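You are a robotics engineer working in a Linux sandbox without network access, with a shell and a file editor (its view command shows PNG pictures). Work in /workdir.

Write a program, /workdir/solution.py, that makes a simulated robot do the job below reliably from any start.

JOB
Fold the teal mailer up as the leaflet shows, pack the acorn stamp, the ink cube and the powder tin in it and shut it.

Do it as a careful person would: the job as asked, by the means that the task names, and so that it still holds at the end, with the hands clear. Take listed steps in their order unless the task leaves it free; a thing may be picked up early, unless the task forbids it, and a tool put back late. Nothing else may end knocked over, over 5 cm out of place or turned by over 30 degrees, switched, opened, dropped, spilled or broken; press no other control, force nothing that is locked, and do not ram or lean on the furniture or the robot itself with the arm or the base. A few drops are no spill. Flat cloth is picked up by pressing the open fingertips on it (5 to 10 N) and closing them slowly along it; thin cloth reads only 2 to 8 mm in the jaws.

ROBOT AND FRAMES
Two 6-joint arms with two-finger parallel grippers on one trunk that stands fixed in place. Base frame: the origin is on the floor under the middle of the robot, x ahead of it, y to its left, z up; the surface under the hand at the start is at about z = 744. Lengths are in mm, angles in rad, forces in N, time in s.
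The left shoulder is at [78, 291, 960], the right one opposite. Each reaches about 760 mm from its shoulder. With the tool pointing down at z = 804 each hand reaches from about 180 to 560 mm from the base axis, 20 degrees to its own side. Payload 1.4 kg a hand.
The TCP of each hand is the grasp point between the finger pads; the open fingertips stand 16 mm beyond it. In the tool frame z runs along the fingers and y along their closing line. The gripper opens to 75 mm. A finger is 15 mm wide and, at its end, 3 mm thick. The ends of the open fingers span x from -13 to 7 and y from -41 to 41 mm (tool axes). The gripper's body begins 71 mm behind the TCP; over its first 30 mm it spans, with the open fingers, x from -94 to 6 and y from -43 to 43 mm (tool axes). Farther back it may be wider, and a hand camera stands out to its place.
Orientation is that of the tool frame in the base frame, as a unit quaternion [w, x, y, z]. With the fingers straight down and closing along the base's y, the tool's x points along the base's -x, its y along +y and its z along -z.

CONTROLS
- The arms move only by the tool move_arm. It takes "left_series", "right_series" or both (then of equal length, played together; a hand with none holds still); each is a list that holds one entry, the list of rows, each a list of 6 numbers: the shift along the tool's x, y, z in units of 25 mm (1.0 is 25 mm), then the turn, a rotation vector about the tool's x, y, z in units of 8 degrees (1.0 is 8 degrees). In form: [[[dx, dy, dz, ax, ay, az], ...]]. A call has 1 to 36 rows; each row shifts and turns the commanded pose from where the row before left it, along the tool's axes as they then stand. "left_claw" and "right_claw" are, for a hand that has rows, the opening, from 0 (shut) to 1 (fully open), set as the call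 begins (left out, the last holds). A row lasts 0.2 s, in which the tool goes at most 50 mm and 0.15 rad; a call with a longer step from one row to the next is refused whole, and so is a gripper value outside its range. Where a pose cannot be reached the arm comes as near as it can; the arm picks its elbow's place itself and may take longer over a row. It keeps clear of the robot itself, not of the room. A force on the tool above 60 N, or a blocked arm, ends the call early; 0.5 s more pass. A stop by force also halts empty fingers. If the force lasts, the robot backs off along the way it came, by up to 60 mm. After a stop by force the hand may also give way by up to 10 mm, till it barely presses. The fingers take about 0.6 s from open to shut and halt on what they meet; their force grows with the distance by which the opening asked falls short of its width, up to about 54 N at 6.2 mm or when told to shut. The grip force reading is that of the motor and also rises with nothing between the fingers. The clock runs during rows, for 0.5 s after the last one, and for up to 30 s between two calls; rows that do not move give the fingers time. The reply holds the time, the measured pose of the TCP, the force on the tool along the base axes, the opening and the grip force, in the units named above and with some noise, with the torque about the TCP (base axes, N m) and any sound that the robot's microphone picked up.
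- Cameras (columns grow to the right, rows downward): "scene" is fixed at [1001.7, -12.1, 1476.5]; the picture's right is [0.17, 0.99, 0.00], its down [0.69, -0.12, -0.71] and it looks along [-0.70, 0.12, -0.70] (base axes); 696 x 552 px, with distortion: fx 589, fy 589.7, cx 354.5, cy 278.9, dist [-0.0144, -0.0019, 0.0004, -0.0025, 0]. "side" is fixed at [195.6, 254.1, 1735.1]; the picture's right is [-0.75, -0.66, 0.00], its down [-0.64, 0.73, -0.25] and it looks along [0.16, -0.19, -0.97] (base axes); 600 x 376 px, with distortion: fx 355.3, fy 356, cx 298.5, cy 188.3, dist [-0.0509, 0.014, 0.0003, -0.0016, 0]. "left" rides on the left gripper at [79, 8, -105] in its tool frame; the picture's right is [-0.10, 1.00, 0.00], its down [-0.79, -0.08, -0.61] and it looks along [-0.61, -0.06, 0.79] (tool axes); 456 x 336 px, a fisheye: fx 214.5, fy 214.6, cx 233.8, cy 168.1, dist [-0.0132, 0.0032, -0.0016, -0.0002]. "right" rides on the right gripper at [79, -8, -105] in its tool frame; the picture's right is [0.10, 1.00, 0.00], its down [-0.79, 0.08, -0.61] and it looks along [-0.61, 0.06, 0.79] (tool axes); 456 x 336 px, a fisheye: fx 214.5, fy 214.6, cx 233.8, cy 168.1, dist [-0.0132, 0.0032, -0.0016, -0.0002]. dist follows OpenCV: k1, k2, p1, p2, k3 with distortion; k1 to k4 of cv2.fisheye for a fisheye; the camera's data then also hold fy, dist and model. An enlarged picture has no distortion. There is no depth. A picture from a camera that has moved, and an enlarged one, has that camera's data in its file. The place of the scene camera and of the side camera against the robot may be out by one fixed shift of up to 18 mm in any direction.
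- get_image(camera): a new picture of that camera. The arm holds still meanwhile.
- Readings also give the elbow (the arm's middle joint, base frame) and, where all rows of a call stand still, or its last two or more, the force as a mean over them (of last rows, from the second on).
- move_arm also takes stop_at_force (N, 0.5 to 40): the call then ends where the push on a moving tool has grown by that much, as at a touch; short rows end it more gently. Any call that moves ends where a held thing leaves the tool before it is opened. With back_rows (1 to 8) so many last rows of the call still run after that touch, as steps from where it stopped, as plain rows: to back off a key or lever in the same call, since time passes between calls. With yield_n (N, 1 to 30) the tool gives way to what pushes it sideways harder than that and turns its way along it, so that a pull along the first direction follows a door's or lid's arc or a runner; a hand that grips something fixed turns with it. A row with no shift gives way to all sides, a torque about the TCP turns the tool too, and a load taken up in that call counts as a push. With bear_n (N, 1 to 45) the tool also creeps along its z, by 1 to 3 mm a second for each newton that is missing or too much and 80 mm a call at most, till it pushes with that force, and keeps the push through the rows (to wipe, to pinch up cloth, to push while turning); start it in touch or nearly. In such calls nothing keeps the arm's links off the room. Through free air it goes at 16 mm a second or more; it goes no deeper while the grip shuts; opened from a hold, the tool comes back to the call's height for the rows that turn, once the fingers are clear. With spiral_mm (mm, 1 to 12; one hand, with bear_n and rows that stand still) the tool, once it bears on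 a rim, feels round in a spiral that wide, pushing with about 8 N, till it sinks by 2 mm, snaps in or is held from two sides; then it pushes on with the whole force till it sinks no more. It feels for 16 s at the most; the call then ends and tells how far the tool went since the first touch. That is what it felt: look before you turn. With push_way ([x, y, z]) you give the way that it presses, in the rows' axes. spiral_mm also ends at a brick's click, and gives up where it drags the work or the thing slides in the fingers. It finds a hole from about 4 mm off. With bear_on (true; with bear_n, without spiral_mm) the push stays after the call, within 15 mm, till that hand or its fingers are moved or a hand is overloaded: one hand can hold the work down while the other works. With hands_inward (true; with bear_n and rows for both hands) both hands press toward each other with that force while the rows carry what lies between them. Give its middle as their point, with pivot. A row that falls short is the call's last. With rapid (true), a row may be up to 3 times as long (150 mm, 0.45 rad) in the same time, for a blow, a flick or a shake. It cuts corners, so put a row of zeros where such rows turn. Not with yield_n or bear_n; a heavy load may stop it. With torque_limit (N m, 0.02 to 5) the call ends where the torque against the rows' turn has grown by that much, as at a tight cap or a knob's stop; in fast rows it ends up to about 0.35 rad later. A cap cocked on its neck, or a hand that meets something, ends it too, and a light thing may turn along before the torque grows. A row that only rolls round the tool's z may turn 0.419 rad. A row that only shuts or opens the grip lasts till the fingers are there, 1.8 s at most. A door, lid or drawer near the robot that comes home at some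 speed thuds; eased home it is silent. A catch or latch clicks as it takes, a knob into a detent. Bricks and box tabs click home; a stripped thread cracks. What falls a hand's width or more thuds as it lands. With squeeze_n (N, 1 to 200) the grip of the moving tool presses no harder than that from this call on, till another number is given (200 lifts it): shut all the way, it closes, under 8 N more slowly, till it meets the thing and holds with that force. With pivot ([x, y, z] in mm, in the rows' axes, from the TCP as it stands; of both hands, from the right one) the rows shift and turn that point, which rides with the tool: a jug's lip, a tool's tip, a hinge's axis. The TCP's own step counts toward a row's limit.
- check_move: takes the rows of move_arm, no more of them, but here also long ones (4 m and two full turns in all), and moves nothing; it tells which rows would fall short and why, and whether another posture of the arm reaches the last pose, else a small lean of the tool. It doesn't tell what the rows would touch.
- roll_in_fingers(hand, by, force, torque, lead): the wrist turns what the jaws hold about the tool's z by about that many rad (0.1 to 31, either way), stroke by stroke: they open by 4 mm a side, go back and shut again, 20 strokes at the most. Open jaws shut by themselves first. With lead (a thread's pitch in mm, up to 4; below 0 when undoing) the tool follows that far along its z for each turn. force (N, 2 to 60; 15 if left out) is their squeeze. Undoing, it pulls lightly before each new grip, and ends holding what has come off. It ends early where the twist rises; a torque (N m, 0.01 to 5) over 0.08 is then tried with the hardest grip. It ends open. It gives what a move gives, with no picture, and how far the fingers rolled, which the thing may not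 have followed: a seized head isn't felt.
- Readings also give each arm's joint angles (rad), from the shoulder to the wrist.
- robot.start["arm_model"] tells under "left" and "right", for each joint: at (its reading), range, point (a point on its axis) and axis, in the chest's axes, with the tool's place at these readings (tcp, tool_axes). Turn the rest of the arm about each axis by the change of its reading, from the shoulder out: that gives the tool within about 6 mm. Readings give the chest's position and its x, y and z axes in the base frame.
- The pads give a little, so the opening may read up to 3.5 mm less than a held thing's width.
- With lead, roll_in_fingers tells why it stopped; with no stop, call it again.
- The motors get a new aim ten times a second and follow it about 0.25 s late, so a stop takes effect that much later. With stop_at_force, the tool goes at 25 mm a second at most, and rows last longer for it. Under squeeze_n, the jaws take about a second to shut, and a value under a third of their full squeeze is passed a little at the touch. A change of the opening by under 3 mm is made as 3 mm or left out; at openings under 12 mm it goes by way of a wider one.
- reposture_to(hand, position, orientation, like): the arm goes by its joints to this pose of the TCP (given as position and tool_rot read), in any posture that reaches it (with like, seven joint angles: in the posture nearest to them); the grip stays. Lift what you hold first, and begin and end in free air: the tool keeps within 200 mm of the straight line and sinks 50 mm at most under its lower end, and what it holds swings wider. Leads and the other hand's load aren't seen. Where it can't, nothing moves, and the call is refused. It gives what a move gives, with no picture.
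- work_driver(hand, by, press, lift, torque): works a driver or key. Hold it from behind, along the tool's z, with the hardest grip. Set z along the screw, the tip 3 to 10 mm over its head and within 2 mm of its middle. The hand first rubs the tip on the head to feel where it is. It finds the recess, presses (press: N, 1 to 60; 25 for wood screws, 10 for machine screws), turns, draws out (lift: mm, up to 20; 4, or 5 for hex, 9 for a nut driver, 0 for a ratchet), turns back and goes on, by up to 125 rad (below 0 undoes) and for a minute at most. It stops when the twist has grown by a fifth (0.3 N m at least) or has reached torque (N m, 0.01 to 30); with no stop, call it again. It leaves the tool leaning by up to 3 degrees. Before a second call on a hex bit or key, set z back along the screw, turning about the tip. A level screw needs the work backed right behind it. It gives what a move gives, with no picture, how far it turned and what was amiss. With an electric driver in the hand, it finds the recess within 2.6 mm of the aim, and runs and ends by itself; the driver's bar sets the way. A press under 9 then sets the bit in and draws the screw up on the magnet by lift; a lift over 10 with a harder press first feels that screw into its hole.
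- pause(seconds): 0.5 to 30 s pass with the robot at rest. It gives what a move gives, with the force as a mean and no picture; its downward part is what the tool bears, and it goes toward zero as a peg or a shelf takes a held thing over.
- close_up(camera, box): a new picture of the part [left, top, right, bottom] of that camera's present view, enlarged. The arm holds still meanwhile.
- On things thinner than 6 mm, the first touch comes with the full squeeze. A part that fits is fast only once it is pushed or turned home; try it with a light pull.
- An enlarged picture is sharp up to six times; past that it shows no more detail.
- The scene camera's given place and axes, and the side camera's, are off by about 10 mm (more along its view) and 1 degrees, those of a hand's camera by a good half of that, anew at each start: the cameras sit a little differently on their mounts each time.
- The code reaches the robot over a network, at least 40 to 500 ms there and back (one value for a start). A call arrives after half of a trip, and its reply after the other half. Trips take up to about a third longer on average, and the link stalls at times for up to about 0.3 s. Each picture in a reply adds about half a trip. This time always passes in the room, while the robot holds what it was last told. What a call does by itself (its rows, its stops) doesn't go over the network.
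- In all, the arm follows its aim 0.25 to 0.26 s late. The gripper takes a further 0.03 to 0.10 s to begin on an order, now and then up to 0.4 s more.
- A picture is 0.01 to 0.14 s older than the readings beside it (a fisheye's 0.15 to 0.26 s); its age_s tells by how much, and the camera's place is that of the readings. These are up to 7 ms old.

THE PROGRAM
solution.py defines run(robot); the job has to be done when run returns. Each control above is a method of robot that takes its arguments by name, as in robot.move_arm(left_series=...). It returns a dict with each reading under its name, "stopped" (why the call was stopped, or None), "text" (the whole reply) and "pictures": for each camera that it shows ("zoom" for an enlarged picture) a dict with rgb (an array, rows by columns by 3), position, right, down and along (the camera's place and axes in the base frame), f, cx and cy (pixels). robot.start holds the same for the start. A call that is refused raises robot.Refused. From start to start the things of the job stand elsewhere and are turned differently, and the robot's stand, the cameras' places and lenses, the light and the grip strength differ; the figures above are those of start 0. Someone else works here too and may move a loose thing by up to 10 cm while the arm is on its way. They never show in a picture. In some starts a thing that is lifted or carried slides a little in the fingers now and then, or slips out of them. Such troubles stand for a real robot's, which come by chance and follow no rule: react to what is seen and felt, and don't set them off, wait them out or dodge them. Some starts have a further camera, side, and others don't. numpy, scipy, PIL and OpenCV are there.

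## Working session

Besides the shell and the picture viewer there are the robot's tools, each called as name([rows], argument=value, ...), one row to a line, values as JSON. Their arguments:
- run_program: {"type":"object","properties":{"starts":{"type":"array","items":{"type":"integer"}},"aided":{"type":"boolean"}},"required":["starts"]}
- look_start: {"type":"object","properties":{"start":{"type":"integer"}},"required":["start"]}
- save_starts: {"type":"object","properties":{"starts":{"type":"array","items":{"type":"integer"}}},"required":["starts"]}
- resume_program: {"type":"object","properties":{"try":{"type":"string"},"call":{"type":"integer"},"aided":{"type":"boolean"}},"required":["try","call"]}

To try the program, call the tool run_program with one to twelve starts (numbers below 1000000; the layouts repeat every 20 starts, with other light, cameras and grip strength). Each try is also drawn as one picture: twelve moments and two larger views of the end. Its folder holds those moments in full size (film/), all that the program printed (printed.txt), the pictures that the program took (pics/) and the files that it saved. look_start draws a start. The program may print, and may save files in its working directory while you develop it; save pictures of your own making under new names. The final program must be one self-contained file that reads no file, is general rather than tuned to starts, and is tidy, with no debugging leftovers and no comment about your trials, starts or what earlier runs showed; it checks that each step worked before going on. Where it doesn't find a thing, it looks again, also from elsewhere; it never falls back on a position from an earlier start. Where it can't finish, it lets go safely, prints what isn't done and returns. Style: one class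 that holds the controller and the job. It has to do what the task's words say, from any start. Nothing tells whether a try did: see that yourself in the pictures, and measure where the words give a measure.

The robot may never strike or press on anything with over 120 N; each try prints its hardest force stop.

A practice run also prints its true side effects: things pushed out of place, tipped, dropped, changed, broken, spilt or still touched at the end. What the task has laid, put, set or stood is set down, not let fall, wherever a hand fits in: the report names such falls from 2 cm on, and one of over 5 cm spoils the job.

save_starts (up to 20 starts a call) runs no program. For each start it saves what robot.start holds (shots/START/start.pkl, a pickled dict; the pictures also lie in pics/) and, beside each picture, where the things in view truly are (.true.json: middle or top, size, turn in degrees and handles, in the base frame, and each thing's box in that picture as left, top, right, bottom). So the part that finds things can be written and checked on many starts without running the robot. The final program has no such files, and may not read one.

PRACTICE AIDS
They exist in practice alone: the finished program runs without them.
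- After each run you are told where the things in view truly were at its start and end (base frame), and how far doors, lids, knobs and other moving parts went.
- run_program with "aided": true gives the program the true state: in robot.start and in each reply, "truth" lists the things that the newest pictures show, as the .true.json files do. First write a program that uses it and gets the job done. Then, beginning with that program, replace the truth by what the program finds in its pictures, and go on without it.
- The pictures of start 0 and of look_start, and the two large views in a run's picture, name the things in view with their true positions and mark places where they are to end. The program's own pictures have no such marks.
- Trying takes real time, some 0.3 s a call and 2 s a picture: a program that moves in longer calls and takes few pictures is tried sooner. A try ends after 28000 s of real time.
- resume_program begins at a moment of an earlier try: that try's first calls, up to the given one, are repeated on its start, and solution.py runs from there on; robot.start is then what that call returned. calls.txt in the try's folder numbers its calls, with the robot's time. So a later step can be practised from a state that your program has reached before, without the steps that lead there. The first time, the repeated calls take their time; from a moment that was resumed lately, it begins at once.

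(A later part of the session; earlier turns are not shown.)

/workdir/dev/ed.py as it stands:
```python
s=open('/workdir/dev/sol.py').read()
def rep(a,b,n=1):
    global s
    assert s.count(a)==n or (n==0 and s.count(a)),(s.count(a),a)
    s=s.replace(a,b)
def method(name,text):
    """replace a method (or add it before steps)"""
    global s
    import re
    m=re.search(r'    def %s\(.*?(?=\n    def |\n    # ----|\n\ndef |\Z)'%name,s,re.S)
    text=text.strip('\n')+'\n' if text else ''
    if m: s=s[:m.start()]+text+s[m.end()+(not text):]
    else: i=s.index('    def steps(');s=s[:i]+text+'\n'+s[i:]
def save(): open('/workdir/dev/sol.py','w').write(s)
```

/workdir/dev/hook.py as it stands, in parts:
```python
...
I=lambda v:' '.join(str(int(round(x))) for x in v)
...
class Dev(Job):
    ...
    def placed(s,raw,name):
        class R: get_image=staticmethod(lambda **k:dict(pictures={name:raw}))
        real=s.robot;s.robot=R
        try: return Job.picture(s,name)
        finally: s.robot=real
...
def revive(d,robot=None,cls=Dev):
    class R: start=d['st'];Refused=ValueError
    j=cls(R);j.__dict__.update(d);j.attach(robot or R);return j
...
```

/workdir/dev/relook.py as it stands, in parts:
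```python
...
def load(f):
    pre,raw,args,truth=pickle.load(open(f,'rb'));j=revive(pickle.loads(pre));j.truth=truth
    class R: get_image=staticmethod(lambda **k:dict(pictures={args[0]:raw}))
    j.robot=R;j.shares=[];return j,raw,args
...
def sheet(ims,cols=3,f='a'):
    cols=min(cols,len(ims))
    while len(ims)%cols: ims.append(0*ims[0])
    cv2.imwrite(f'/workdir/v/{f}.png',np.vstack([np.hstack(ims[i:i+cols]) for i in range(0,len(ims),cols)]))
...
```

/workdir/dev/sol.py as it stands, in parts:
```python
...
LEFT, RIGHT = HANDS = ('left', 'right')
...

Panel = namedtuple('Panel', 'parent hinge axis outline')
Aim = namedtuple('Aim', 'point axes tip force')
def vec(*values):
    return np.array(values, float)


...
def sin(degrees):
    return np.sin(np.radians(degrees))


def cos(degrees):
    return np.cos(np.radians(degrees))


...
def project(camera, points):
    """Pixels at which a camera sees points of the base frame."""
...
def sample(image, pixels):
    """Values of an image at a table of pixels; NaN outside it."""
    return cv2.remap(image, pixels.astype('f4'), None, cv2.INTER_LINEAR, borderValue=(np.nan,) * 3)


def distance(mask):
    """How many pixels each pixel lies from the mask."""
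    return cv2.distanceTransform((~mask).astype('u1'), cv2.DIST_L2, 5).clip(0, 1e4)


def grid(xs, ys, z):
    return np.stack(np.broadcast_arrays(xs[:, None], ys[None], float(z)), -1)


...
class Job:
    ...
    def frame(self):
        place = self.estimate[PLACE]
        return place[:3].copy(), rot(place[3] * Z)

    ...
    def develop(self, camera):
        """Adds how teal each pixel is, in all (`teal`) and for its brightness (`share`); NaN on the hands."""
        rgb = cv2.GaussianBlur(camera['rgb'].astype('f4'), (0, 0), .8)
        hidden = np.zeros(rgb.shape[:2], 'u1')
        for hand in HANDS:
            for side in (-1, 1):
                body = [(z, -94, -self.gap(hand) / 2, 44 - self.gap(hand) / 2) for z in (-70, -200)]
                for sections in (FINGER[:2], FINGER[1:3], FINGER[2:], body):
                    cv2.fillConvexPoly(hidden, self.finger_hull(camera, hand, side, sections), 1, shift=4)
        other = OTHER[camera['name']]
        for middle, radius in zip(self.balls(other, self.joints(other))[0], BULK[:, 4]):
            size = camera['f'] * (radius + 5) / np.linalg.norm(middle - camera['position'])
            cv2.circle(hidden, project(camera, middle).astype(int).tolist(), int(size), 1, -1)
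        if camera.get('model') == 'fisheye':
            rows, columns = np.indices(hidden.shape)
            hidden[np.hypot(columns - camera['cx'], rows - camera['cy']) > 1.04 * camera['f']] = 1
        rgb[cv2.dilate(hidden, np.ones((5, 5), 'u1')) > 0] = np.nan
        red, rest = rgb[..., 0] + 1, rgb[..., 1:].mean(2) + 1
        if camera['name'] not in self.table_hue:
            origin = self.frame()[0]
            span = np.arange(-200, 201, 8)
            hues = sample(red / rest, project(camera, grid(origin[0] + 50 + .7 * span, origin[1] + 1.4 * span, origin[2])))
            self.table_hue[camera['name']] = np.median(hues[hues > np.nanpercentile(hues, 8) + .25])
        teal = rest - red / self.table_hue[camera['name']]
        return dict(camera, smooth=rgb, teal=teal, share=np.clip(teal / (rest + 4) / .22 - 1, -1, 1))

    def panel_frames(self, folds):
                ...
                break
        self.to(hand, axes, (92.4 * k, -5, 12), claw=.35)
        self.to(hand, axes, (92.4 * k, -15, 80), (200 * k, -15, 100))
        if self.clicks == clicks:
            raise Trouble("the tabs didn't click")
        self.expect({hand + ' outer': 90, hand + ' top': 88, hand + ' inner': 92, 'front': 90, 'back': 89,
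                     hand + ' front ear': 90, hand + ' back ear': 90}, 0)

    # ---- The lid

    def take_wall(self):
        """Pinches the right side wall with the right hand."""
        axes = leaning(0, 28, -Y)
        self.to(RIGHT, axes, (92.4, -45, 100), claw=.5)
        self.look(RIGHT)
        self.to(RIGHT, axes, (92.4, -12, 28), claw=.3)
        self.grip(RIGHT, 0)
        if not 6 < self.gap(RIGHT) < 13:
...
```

```bash
cd /workdir/dev && python - <<'E'
from ed import *
rep('''    # ---- The lid
''','''    # ---- Packing

    def find_block(self, camera, name, xs, ys, ground):
        """Finds the stamp or the ink cube by its colour, as what its silhouettes at top and foot have in common."""
        red, green, blue = np.moveaxis(np.log(camera['smooth'] + 4), 2, 0)
        warm, redness = red - blue - camera['cast'][0], red - green - camera['cast'][1]
        size, coloured = BLOCKS[name]
        top, foot = (project(camera, grid(xs, ys, ground + z)) for z in (size[2], size[2] - coloured))
        mask = np.ones(top.shape[:2], 'u1')
        for pixels in (top, foot):
            mask &= cv2.morphologyEx((sample(warm, pixels) > .4).astype('u1'), cv2.MORPH_CLOSE, np.ones((3, 3), 'u1'))
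        for contour in cv2.findContours(mask, cv2.RETR_LIST, cv2.CHAIN_APPROX_SIMPLE)[0]:
            if max(cv2.minAreaRect(contour)[1]) < 45:
                cv2.fillConvexPoly(mask, cv2.convexHull(contour), 1)
        mask = distance(distance(mask == 0) > 6) <= 6
        count, parts = cv2.connectedComponents(mask.astype('u1'))
        found = []
        for number in range(1, count):
            middle, sides, angle = cv2.minAreaRect(np.argwhere(parts == number))
            misfit = abs(np.sort(sides)[::-1] - size[:2]).sum()
            if misfit < 22 and (np.nanpercentile(sample(redness, top)[parts == number], 58) > .58) == (name == CUBE):
                found.append((misfit, Thing(vec(xs[0] + middle[0], ys[0] + middle[1], ground), angle, sides)))
        return min(found, key=lambda entry: entry[0])[1] if found else None

    def find_tin(self, camera, xs, ys, ground):
        """Finds the tin by its pale round top."""
        rgb = np.log(sample(camera['smooth'], project(camera, grid(xs, ys, ground + 17.5))) + 4)
        red = cv2.blur(np.nan_to_num(rgb[..., 0], nan=3), (3, 3))
        pale = abs(rgb[..., 0] - rgb[..., 2] - camera['cast'][0] - .1) < .27
        pale = cv2.blur(pale.astype('f4'), (27, 27)) > .8
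        best = (.15, None)
        for radius in (17.5, 19, 20.5, 22):
            steps = []
            for t in range(0, 360, 15):
                inside, outside = (np.roll(red, (round(r * cos(t)), round(r * sin(t))), (0, 1))
                                   for r in (radius - 3, radius + 3))
                steps.append(inside - outside)
            score = pale * np.sort(steps, 0)[2:12].mean(0)
            i, j = np.unravel_index(score.argmax(), score.shape)
            if score[i, j] > best[0]:
                best = score[i, j], Thing(vec(xs[i], ys[j], ground), None, (2 * radius + 2,) * 2)
        self.debug = best[0]
        return best[1]

    def find_thing(self, camera, name, around, reach):
        """Looks for a thing within `reach` of a point, and tells from its surroundings whether it lies on the board."""
        xs, ys = (np.arange(-reach, reach + 1.) + value for value in around[:2])
        table = self.frame()[0][2] - 1.5
        find = partial(self.find_tin, camera) if name == TIN else partial(self.find_block, camera, name)
        return find(xs, ys, table + 8)

    # ---- The lid
''')
rep('''Panel = namedtuple(''','''STAMP, CUBE, TIN = 'acorn stamp', 'ink cube', 'powder tin'
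BLOCKS = {STAMP: ((50, 38, 20), 17), CUBE: ((35, 35, 18), 9)}    # size, and how far down it is warm in colour

Thing = namedtuple('Thing', 'foot angle sides')
Panel = namedtuple(''')
rep('''            hues = sample(red / rest, project(camera, grid(origin[0] + 50 + .7 * span, origin[1] + 1.4 * span, origin[2])))
            self.table_hue[camera['name']] = np.median(hues[hues > np.nanpercentile(hues, 8) + .25])
        teal = rest - red / self.table_hue[camera['name']]
        return dict(camera, smooth=rgb, teal=teal, share=np.clip(teal / (rest + 4) / .22 - 1, -1, 1))
''','''            colours = sample(rgb, project(camera, grid(origin[0] + 50 + .7 * span, origin[1] + 1.4 * span, origin[2]))) + 1
            hues = colours[..., 0] / colours[..., 1:].mean(2)
            colours = colours[hues > np.nanpercentile(hues, 8) + .25]
            self.table_hue[camera['name']] = np.median(colours / colours[:, :1], 0)
        hue = self.table_hue[camera['name']]
        teal = rest - red * hue[1:].mean()
        return dict(camera, smooth=rgb / hue, teal=teal, share=np.clip(teal / (rest + 4) / .22 - 1, -1, 1))
''')
rep(" - camera['cast'][0]","",0);rep(" - camera['cast'][1]","",0)
save()
E
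cat > t_it.py <<'E'
from relook import *
ims=[]
for f in sorted(glob.glob('/workdir/runs/061*/data.pkl')):
    st,D=pickle.load(open(f,'rb'));j=revive(st);j.table_hue={};print(f[14:25]);off=j.frame()[0]-j.truth['']['centre']
    for tag,c,j.readings in D[2:]:
        c=j.develop(c);o=tag[:6]
        for n in (STAMP,CUBE,TIN):
            t=j.truth[n];t0=time.time();r=j.find_thing(c,n,vec(470,-200,0),280) if tag=='survey' else j.find_thing(c,n,t['centre'],110)
            col=np.log(sample(c['smooth'],project(c,grid(np.arange(-14,15.),np.arange(-14,15.),18)+(r.foot if r else t['centre'])))+4)
            o+=' | '+(f'{I((r.foot-t["centre"]-off)[:2])} s {I(r.sides)} '+(f'{j.debug:.2f}' if n==TIN else f'a {(r.angle-t["yaw"]+45)%90-45:.0f}') if r else 'NONE')+' w%.2f r%.2f'%(np.nanmedian(col[...,0]-col[...,2]),np.nanpercentile(col[...,0]-col[...,1],58))
        print('  ',o)
    print(j.table_hue[RIGHT]*100,[j.truth[n]['size'] for n in (STAMP,CUBE,TIN)])
E
OMP_NUM_THREADS=1 python t_it.py 2>&1 | grep -v 'Warn\|return'
```

```text
  o+=' | '+(f'{I((r.foot-t["centre"]-off)[:2])} s {I(r.sides)} '+(f'{j.debug:.2f}' if n==TIN else f'a {(r.angle-t["yaw"]+45)%90-45:.0f}') if r else 'NONE')+' w%.2f r%.2f'%(np.nanmedian(col[...,0]-col[...,2]),np.nanpercentile(col[...,0]-col[...,1],58))
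061_start23
   survey | NONE wnan rnan | NONE wnan rnan | -419 160 s 46 46 0.29 w-0.01 r0.05
   survey | -1 -16 s 40 28 a 5 w0.53 r0.22 | NONE w0.53 r0.41 | -6 -6 s 46 46 0.48 w0.08 r0.07
   acorn  | 1 -4 s 39 50 a -1 w0.63 r0.31 | NONE w0.36 r0.34 | 2 -4 s 46 46 0.30 w0.07 r0.06
   ink cu | 71 2 s 38 28 a -14 w0.18 r0.26 | NONE w0.56 r0.45 | 3 -4 s 46 46 0.33 w0.08 r0.07
   powder | NONE w0.51 r0.21 | NONE w0.26 r0.36 | 4 -4 s 46 46 0.29 w0.13 r0.09
[100.   99.9  94.1] [[50.0, 38.0, 20.0], [36.0, 36.0, 18.0], [44.0, 44.0, 19.0]]
061_start24
   survey | -46 55 s 36 37 a -15 w0.39 r0.43 | NONE w0.05 r0.18 | -4 -6 s 43 43 1.40 w0.13 r0.13
   survey | -48 52 s 35 35 a -15 w0.41 r0.44 | NONE w-0.08 r0.08 | -6 -10 s 43 43 1.01 w0.12 r0.12
   acorn  | -2 -8 s 48 39 a -1 w0.62 r0.39 | NONE w-0.10 r0.08 | -2 -6 s 43 43 0.67 w0.09 r0.11
   ink cu | -2 -9 s 48 37 a -3 w0.62 r0.38 | NONE w-0.17 r0.07 | 0 -6 s 43 43 1.12 w0.11 r0.11
   powder | -4 -8 s 46 39 a 1 w0.60 r0.37 | NONE w-0.08 r0.09 | -2 -5 s 43 43 1.41 w0.11 r0.12
[100.  111.3  90.3] [[50.0, 38.0, 20.0], [33.0, 33.0, 17.0], [41.0, 41.0, 19.0]]
061_start25
   survey | NONE w0.40 r0.20 | NONE w0.13 r0.18 | -7 -79 s 40 40 0.25 w0.15 r0.19
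   survey | -1 70 s 37 34 a -14 w0.24 r0.31 | NONE w0.27 r0.30 | -1 -2 s 43 43 1.26 w0.12 r0.10
   acorn  | 8 -4 s 47 39 a 2 w0.62 r0.34 | NONE w0.29 r0.36 | 5 -4 s 43 43 0.49 w0.02 r0.10
   ink cu | NONE w0.47 r0.24 | NONE w0.26 r0.36 | 5 -3 s 43 43 1.03 w0.11 r0.10
   powder | 8 -1 s 35 41 a -5 w0.48 r0.28 | NONE w0.17 r0.23 | 4 -2 s 43 43 1.24 w0.12 r0.10
[100.  114.5 100.9] [[50.0, 38.0, 20.0], [34.0, 34.0, 19.0], [42.0, 42.0, 18.0]]
061_start27
   survey | -4 -5 s 48 37 a -1 w0.48 r0.29 | -4 -5 s 42 41 a 0 w0.31 r0.36 | -3 -6 s 46 46 1.28 w0.23 r0.15
   survey | -6 -11 s 54 40 a -0 w0.71 r0.36 | NONE w0.31 r0.41 | -5 -12 s 43 43 0.91 w0.16 r0.13
   acorn  | 0 -7 s 50 40 a -2 w0.81 r0.40 | 0 -8 s 38 38 a 1 w0.34 r0.41 | 0 -12 s 40 40 0.69 w0.16 r0.12
   ink cu | -1 -5 s 46 37 a 0 w0.66 r0.35 | 0 -4 s 39 39 a 1 w0.34 r0.42 | 0 -5 s 43 43 1.18 w0.29 r0.17
   powder | 5 5 s 39 31 a -1 w0.62 r0.29 | NONE w0.14 r0.31 | -5 -1 s 40 40 0.33 w0.31 r0.18
[100.  106.3 100. ] [[50.0, 38.0, 20.0], [36.0, 36.0, 19.0], [42.0, 42.0, 19.0]]
061_start29
   survey | -71 34 s 37 31 a -12 w0.47 r0.37 | NONE w0.06 r0.13 | 2 -1 s 46 46 1.14 w0.14 r0.12
   survey | NONE wnan rnan | NONE w0.18 r0.19 | 0 -2 s 46 46 0.65 w0.02 r0.07
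   acorn  | 7 7 s 34 36 a 1 w0.46 r0.25 | NONE w0.02 r0.09 | 41 -99 s 43 43 0.26 w0.01 r0.01
   ink cu | NONE w0.33 r0.18 | NONE w0.09 r0.16 | 6 -4 s 46 46 0.73 w0.07 r0.09
   powder | NONE w0.03 r0.04 | NONE w0.02 r0.09 | 5 -1 s 46 46 1.13 w0.15 r0.12
[100.  110.   99.3] [[50.0, 38.0, 20.0], [36.0, 36.0, 18.0], [44.0, 44.0, 17.0]]
061_start31
   survey | -4 -3 s 35 43 a 0 w0.48 r0.25 | NONE w0.21 r0.23 | -2 -6 s 43 43 0.95 w0.12 r0.11
   survey | -54 -63 s 31 39 a -16 w0.75 r0.44 | NONE w0.15 r0.19 | -5 -5 s 46 46 1.20 w0.16 r0.11
   acorn  | -1 -4 s 34 48 a 0 w0.55 r0.28 | NONE w0.12 r0.20 | 91 -12 s 40 40 0.35 w0.02 r0.01
   ink cu | -3 -7 s 33 47 a -0 w0.57 r0.27 | NONE w0.07 r0.10 | -1 -5 s 43 43 1.11 w0.13 r0.11
   powder | NONE wnan rnan | NONE w0.01 r0.10 | 0 -6 s 46 46 1.20 w0.18 r0.11
[100.  119.9 112.2] [[50.0, 38.0, 20.0], [35.0, 35.0, 18.0], [43.0, 43.0, 19.0]]
061_start37
   survey | -4 -3 s 41 33 a 1 w0.50 r0.32 | NONE w0.11 r0.21 | -5 -3 s 46 46 1.00 w0.03 r0.14
   survey | -60 45 s 38 39 a -14 w0.23 r0.30 | NONE w0.38 r0.33 | -5 -3 s 46 46 1.22 w0.11 r0.12
   acorn  | 0 -7 s 50 38 a -1 w0.65 r0.42 | NONE w0.40 r0.41 | NONE wnan rnan
   ink cu | NONE w0.45 r0.25 | NONE w0.17 r0.30 | -1 -4 s 46 46 1.08 w0.13 r0.12
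   powder | -1 -7 s 38 35 a -1 w0.48 r0.30 | -1 -2 s 39 37 a -0 w0.24 r0.37 | -1 -2 s 46 46 1.20 w0.17 r0.14
[100.  115.9  93.2] [[50.0, 38.0, 20.0], [36.0, 36.0, 17.0], [46.0, 46.0, 17.0]]
```

```bash
cd /workdir/dev && cat > t_it2.py <<'E'
from relook import *
ims=[]
for f in sorted(glob.glob('/workdir/runs/061*/data.pkl')):
    st,D=pickle.load(open(f,'rb'));j=revive(st);j.table_hue={};off=j.frame()[0]-j.truth['']['centre']
    for tag,c,j.readings in D[4:]:
        c=j.develop(c);t=j.truth[tag];s=np.arange(-40,40,.5)
        rgb=np.nan_to_num(sample(c['smooth'],project(c,grid(s,s,9)+t['centre']+off)));L=np.log(rgb+4)
        ims+=[(255*(rgb[...,::-1].clip(0,255)/255)**.7).astype('u1')]+[cv2.applyColorMap(np.clip((L[...,0]-L[...,k])*255,0,255).astype('u1'),cv2.COLORMAP_JET) for k in (2,1)]
sheet(ims,9)
E
OMP_NUM_THREADS=1 python t_it2.py
```

```text
numpy/_core/fromnumeric.py:3860: RuntimeWarning: Mean of empty slice.
  return _methods._mean(a, axis=axis, dtype=dtype,
numpy/_core/_methods.py:136: RuntimeWarning: invalid value encountered in divide
  ret = um.true_divide(
```

View /workdir/v/a.png

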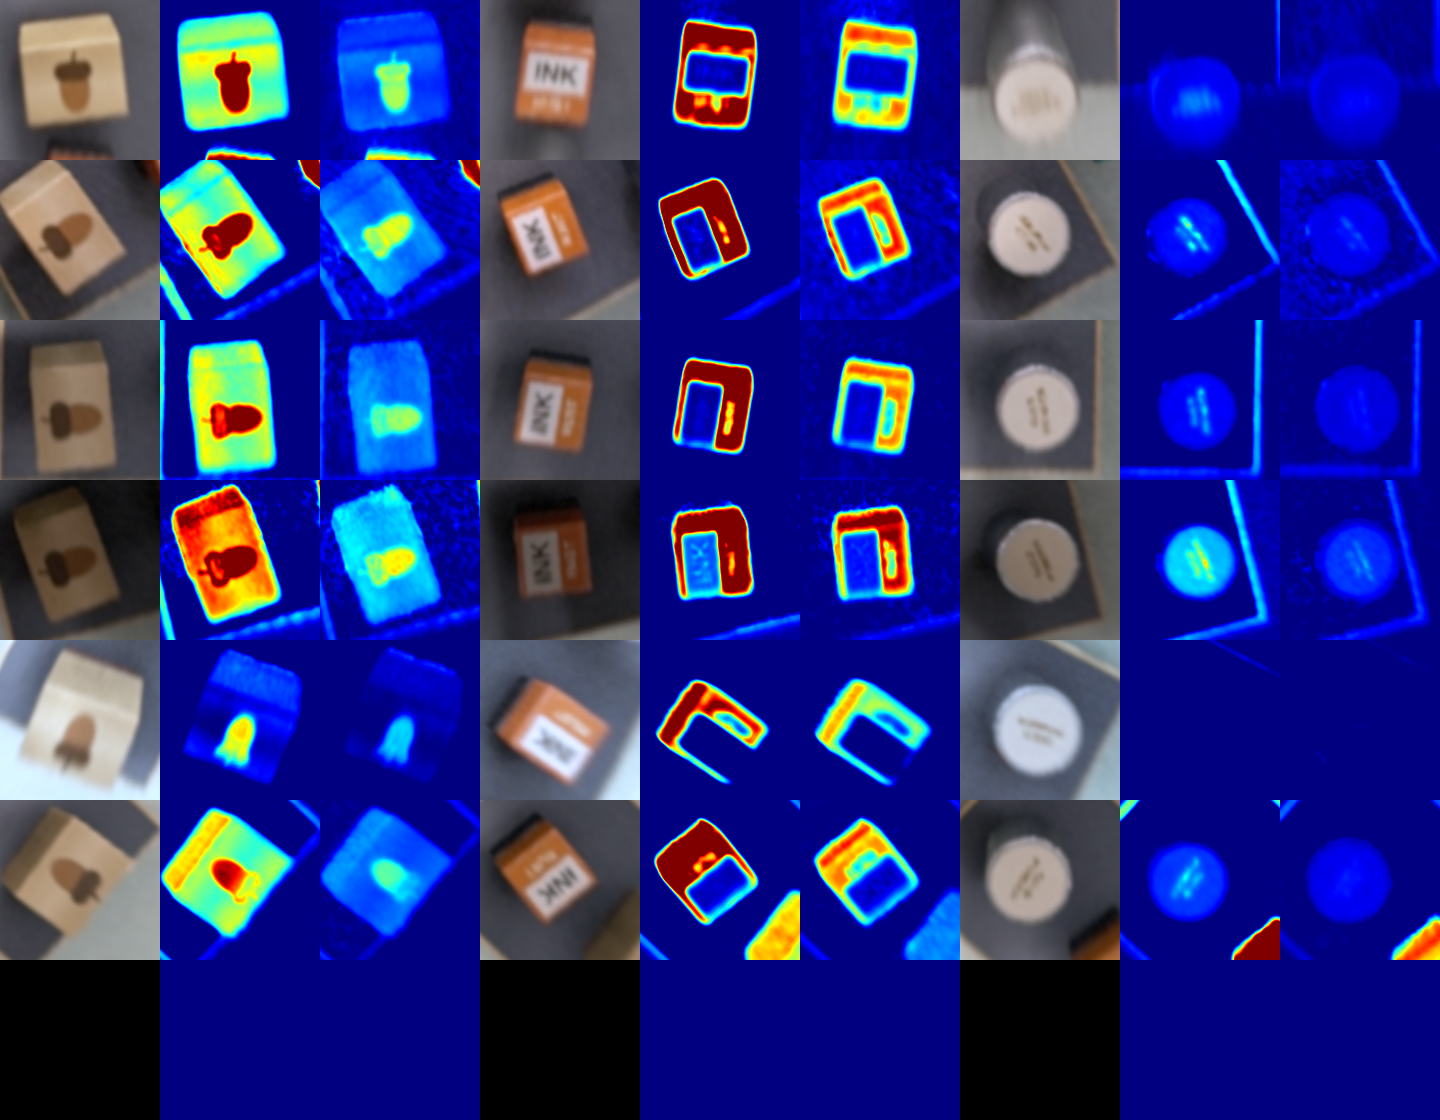

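```bash
cd /workdir/dev && python - <<'E'
from ed import *
method('find_block','''
    def find_block(self, camera, name, xs, ys, ground):
        """Finds the stamp or the ink cube by its colour, as what its silhouettes at top and foot have in common."""
        red, green, blue = np.moveaxis(np.log(camera['smooth'] + 4), 2, 0)
        size, coloured = BLOCKS[name]
        mask = True
        for z in (size[2] - coloured, size[2]):
            pixels = project(camera, grid(xs, ys, ground + z))
            redness = sample(red - green, pixels)
            shape = (redness > .32 if name == CUBE else sample(red - blue, pixels) > .27).astype('u1')
            for contour in cv2.findContours(shape, cv2.RETR_LIST, cv2.CHAIN_APPROX_SIMPLE)[0]:
                if max(cv2.minAreaRect(contour)[1]) < 70:
                    cv2.fillConvexPoly(shape, cv2.convexHull(contour), 1)
            mask = mask & (shape > 0)
        count, parts = cv2.connectedComponents((distance(distance(~mask) > 6) <= 6).astype('u1'))
        best = (24, None)
        for part in (parts == number for number in range(1, count)):
            middle, sides, angle = cv2.minAreaRect(np.argwhere(part))
            misfit = abs(np.sort(sides)[::-1] - size[:2]).sum() + 70 * max(0, 1 - part.sum() / np.prod(sides))
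            orange = (redness[part] > .5).mean() > .22
            if misfit < best[0] and orange == (name == CUBE):
                best = misfit, Thing(vec(xs[0] + middle[0], ys[0] + middle[1], ground), angle, sides)
        return best[1]
''')
save()
s=open('t_it.py').read()
s=s.replace("j.table_hue={};","j.table_hue={};k,raw,a=load(f[:-8]+'look007.pkl');j.readings=k.readings;j.develop(j.placed(raw,a[0]));").replace("+' w%.2f r%.2f'%(np.nanmedian(col[...,0]-col[...,2]),np.nanpercentile(col[...,0]-col[...,1],58))","+('?' if np.isnan(col).any() else '')").replace("    print(j.table_hue","    0 and print(j.table_hue")
open('t_it.py','w').write(s)
E
OMP_NUM_THREADS=1 python t_it.py 2>&1 | grep -v 'Warn\|return'
```

```text
061_start23
   survey | NONE? | NONE? | -419 160 s 46 46 0.29
   survey | -2 -16 s 44 29 a 2? | -7 -8 s 35 45 a 7? | -6 -6 s 46 46 0.48
   acorn  | 0 -4 s 42 53 a -1 | 1 -5 s 40 44 a -0 | 2 -4 s 46 46 0.30
   ink cu | 1 -2 s 42 52 a -1 | 2 -3 s 39 43 a -0 | 3 -4 s 46 46 0.33
   powder | NONE? | 2 -4 s 39 41 a 1 | 4 -4 s 46 46 0.29
061_start24
   survey | -15 -19 s 29 47 a 8? | -6 -7 s 39 39 a -2 | -4 -6 s 43 43 1.40
   survey | -9 -13 s 47 44 a -3? | -7 -10 s 39 39 a -1 | -6 -10 s 43 43 1.01
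   acorn  | -2 -7 s 52 42 a -2 | -4 -7 s 37 38 a -1 | -2 -6 s 43 43 0.67
   ink cu | 0 -11 s 52 45 a -2 | -3 -7 s 38 38 a -1 | 0 -6 s 43 43 1.12
   powder | -3 -8 s 53 40 a -2 | -5 -6 s 37 36 a -2 | -2 -5 s 43 43 1.41
061_start25
   survey | 1 -1 s 49 39 a -1 | NONE | -7 -79 s 40 40 0.25
   survey | NONE? | 0 -3 s 38 38 a -0 | -1 -2 s 43 43 1.26?
   acorn  | 8 -4 s 51 41 a 0 | 6 -5 s 37 37 a 1 | 5 -4 s 43 43 0.49
   ink cu | 7 -6 s 50 40 a 0? | 6 -4 s 37 37 a -0 | 5 -3 s 43 43 1.03
   powder | 7 -3 s 51 39 a -2 | 5 -2 s 36 36 a -0 | 4 -2 s 43 43 1.24
061_start27
   survey | -5 -6 s 52 40 a -2 | -4 -5 s 43 42 a -0 | -3 -6 s 46 46 1.28
   survey | -6 -10 s 56 42 a 1 | -6 -10 s 40 41 a 0 | -5 -12 s 43 43 0.91
   acorn  | 1 -6 s 51 42 a 1 | 1 -8 s 39 38 a -0 | 0 -12 s 40 40 0.69
   ink cu | 0 -6 s 49 41 a -0 | 0 -4 s 39 39 a 0 | 0 -5 s 43 43 1.18
   powder | NONE? | 1 0 s 39 39 a 0 | NONE
061_start29
   survey | 3 -2 s 46 38 a 1 | NONE | 2 -1 s 46 46 1.14
   survey | NONE? | NONE? | 0 -2 s 46 46 0.65
   acorn  | 6 0 s 51 39 a 1 | 6 0 s 38 39 a 1 | 41 -99 s 43 43 0.26?
   ink cu | 9 -1 s 49 40 a 2 | 7 -2 s 41 41 a -1 | 6 -4 s 46 46 0.73
   powder | 6 -1 s 48 37 a 2 | NONE? | 5 -1 s 46 46 1.13
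061_start31
   survey | -3 -3 s 39 49 a 0 | NONE? | -2 -6 s 43 43 0.95
   survey | -11 0 s 38 38 a -2? | -8 -7 s 34 39 a -2? | -5 -5 s 46 46 1.20
   acorn  | -1 -3 s 37 52 a 0 | NONE | 91 -12 s 40 40 0.35?
   ink cu | -2 -6 s 36 51 a 0 | -2 -5 s 37 38 a 1 | -1 -5 s 43 43 1.11
   powder | NONE? | -5 -8 s 34 36 a 6 | 0 -6 s 46 46 1.20
061_start37
   survey | -4 -5 s 52 39 a -3 | -5 -2 s 39 38 a -0 | -5 -3 s 46 46 1.00
   survey | -4 -4 s 53 39 a 2 | NONE | -5 -3 s 46 46 1.22
   acorn  | 0 -7 s 53 40 a -1 | 0 -6 s 38 39 a -0 | NONE?
   ink cu | 1 -6 s 50 40 a 0 | -1 -5 s 39 39 a 2 | -1 -4 s 46 46 1.08
   powder | -1 -8 s 40 39 a 0? | -1 -2 s 39 36 a 1? | -1 -2 s 46 46 1.20
```

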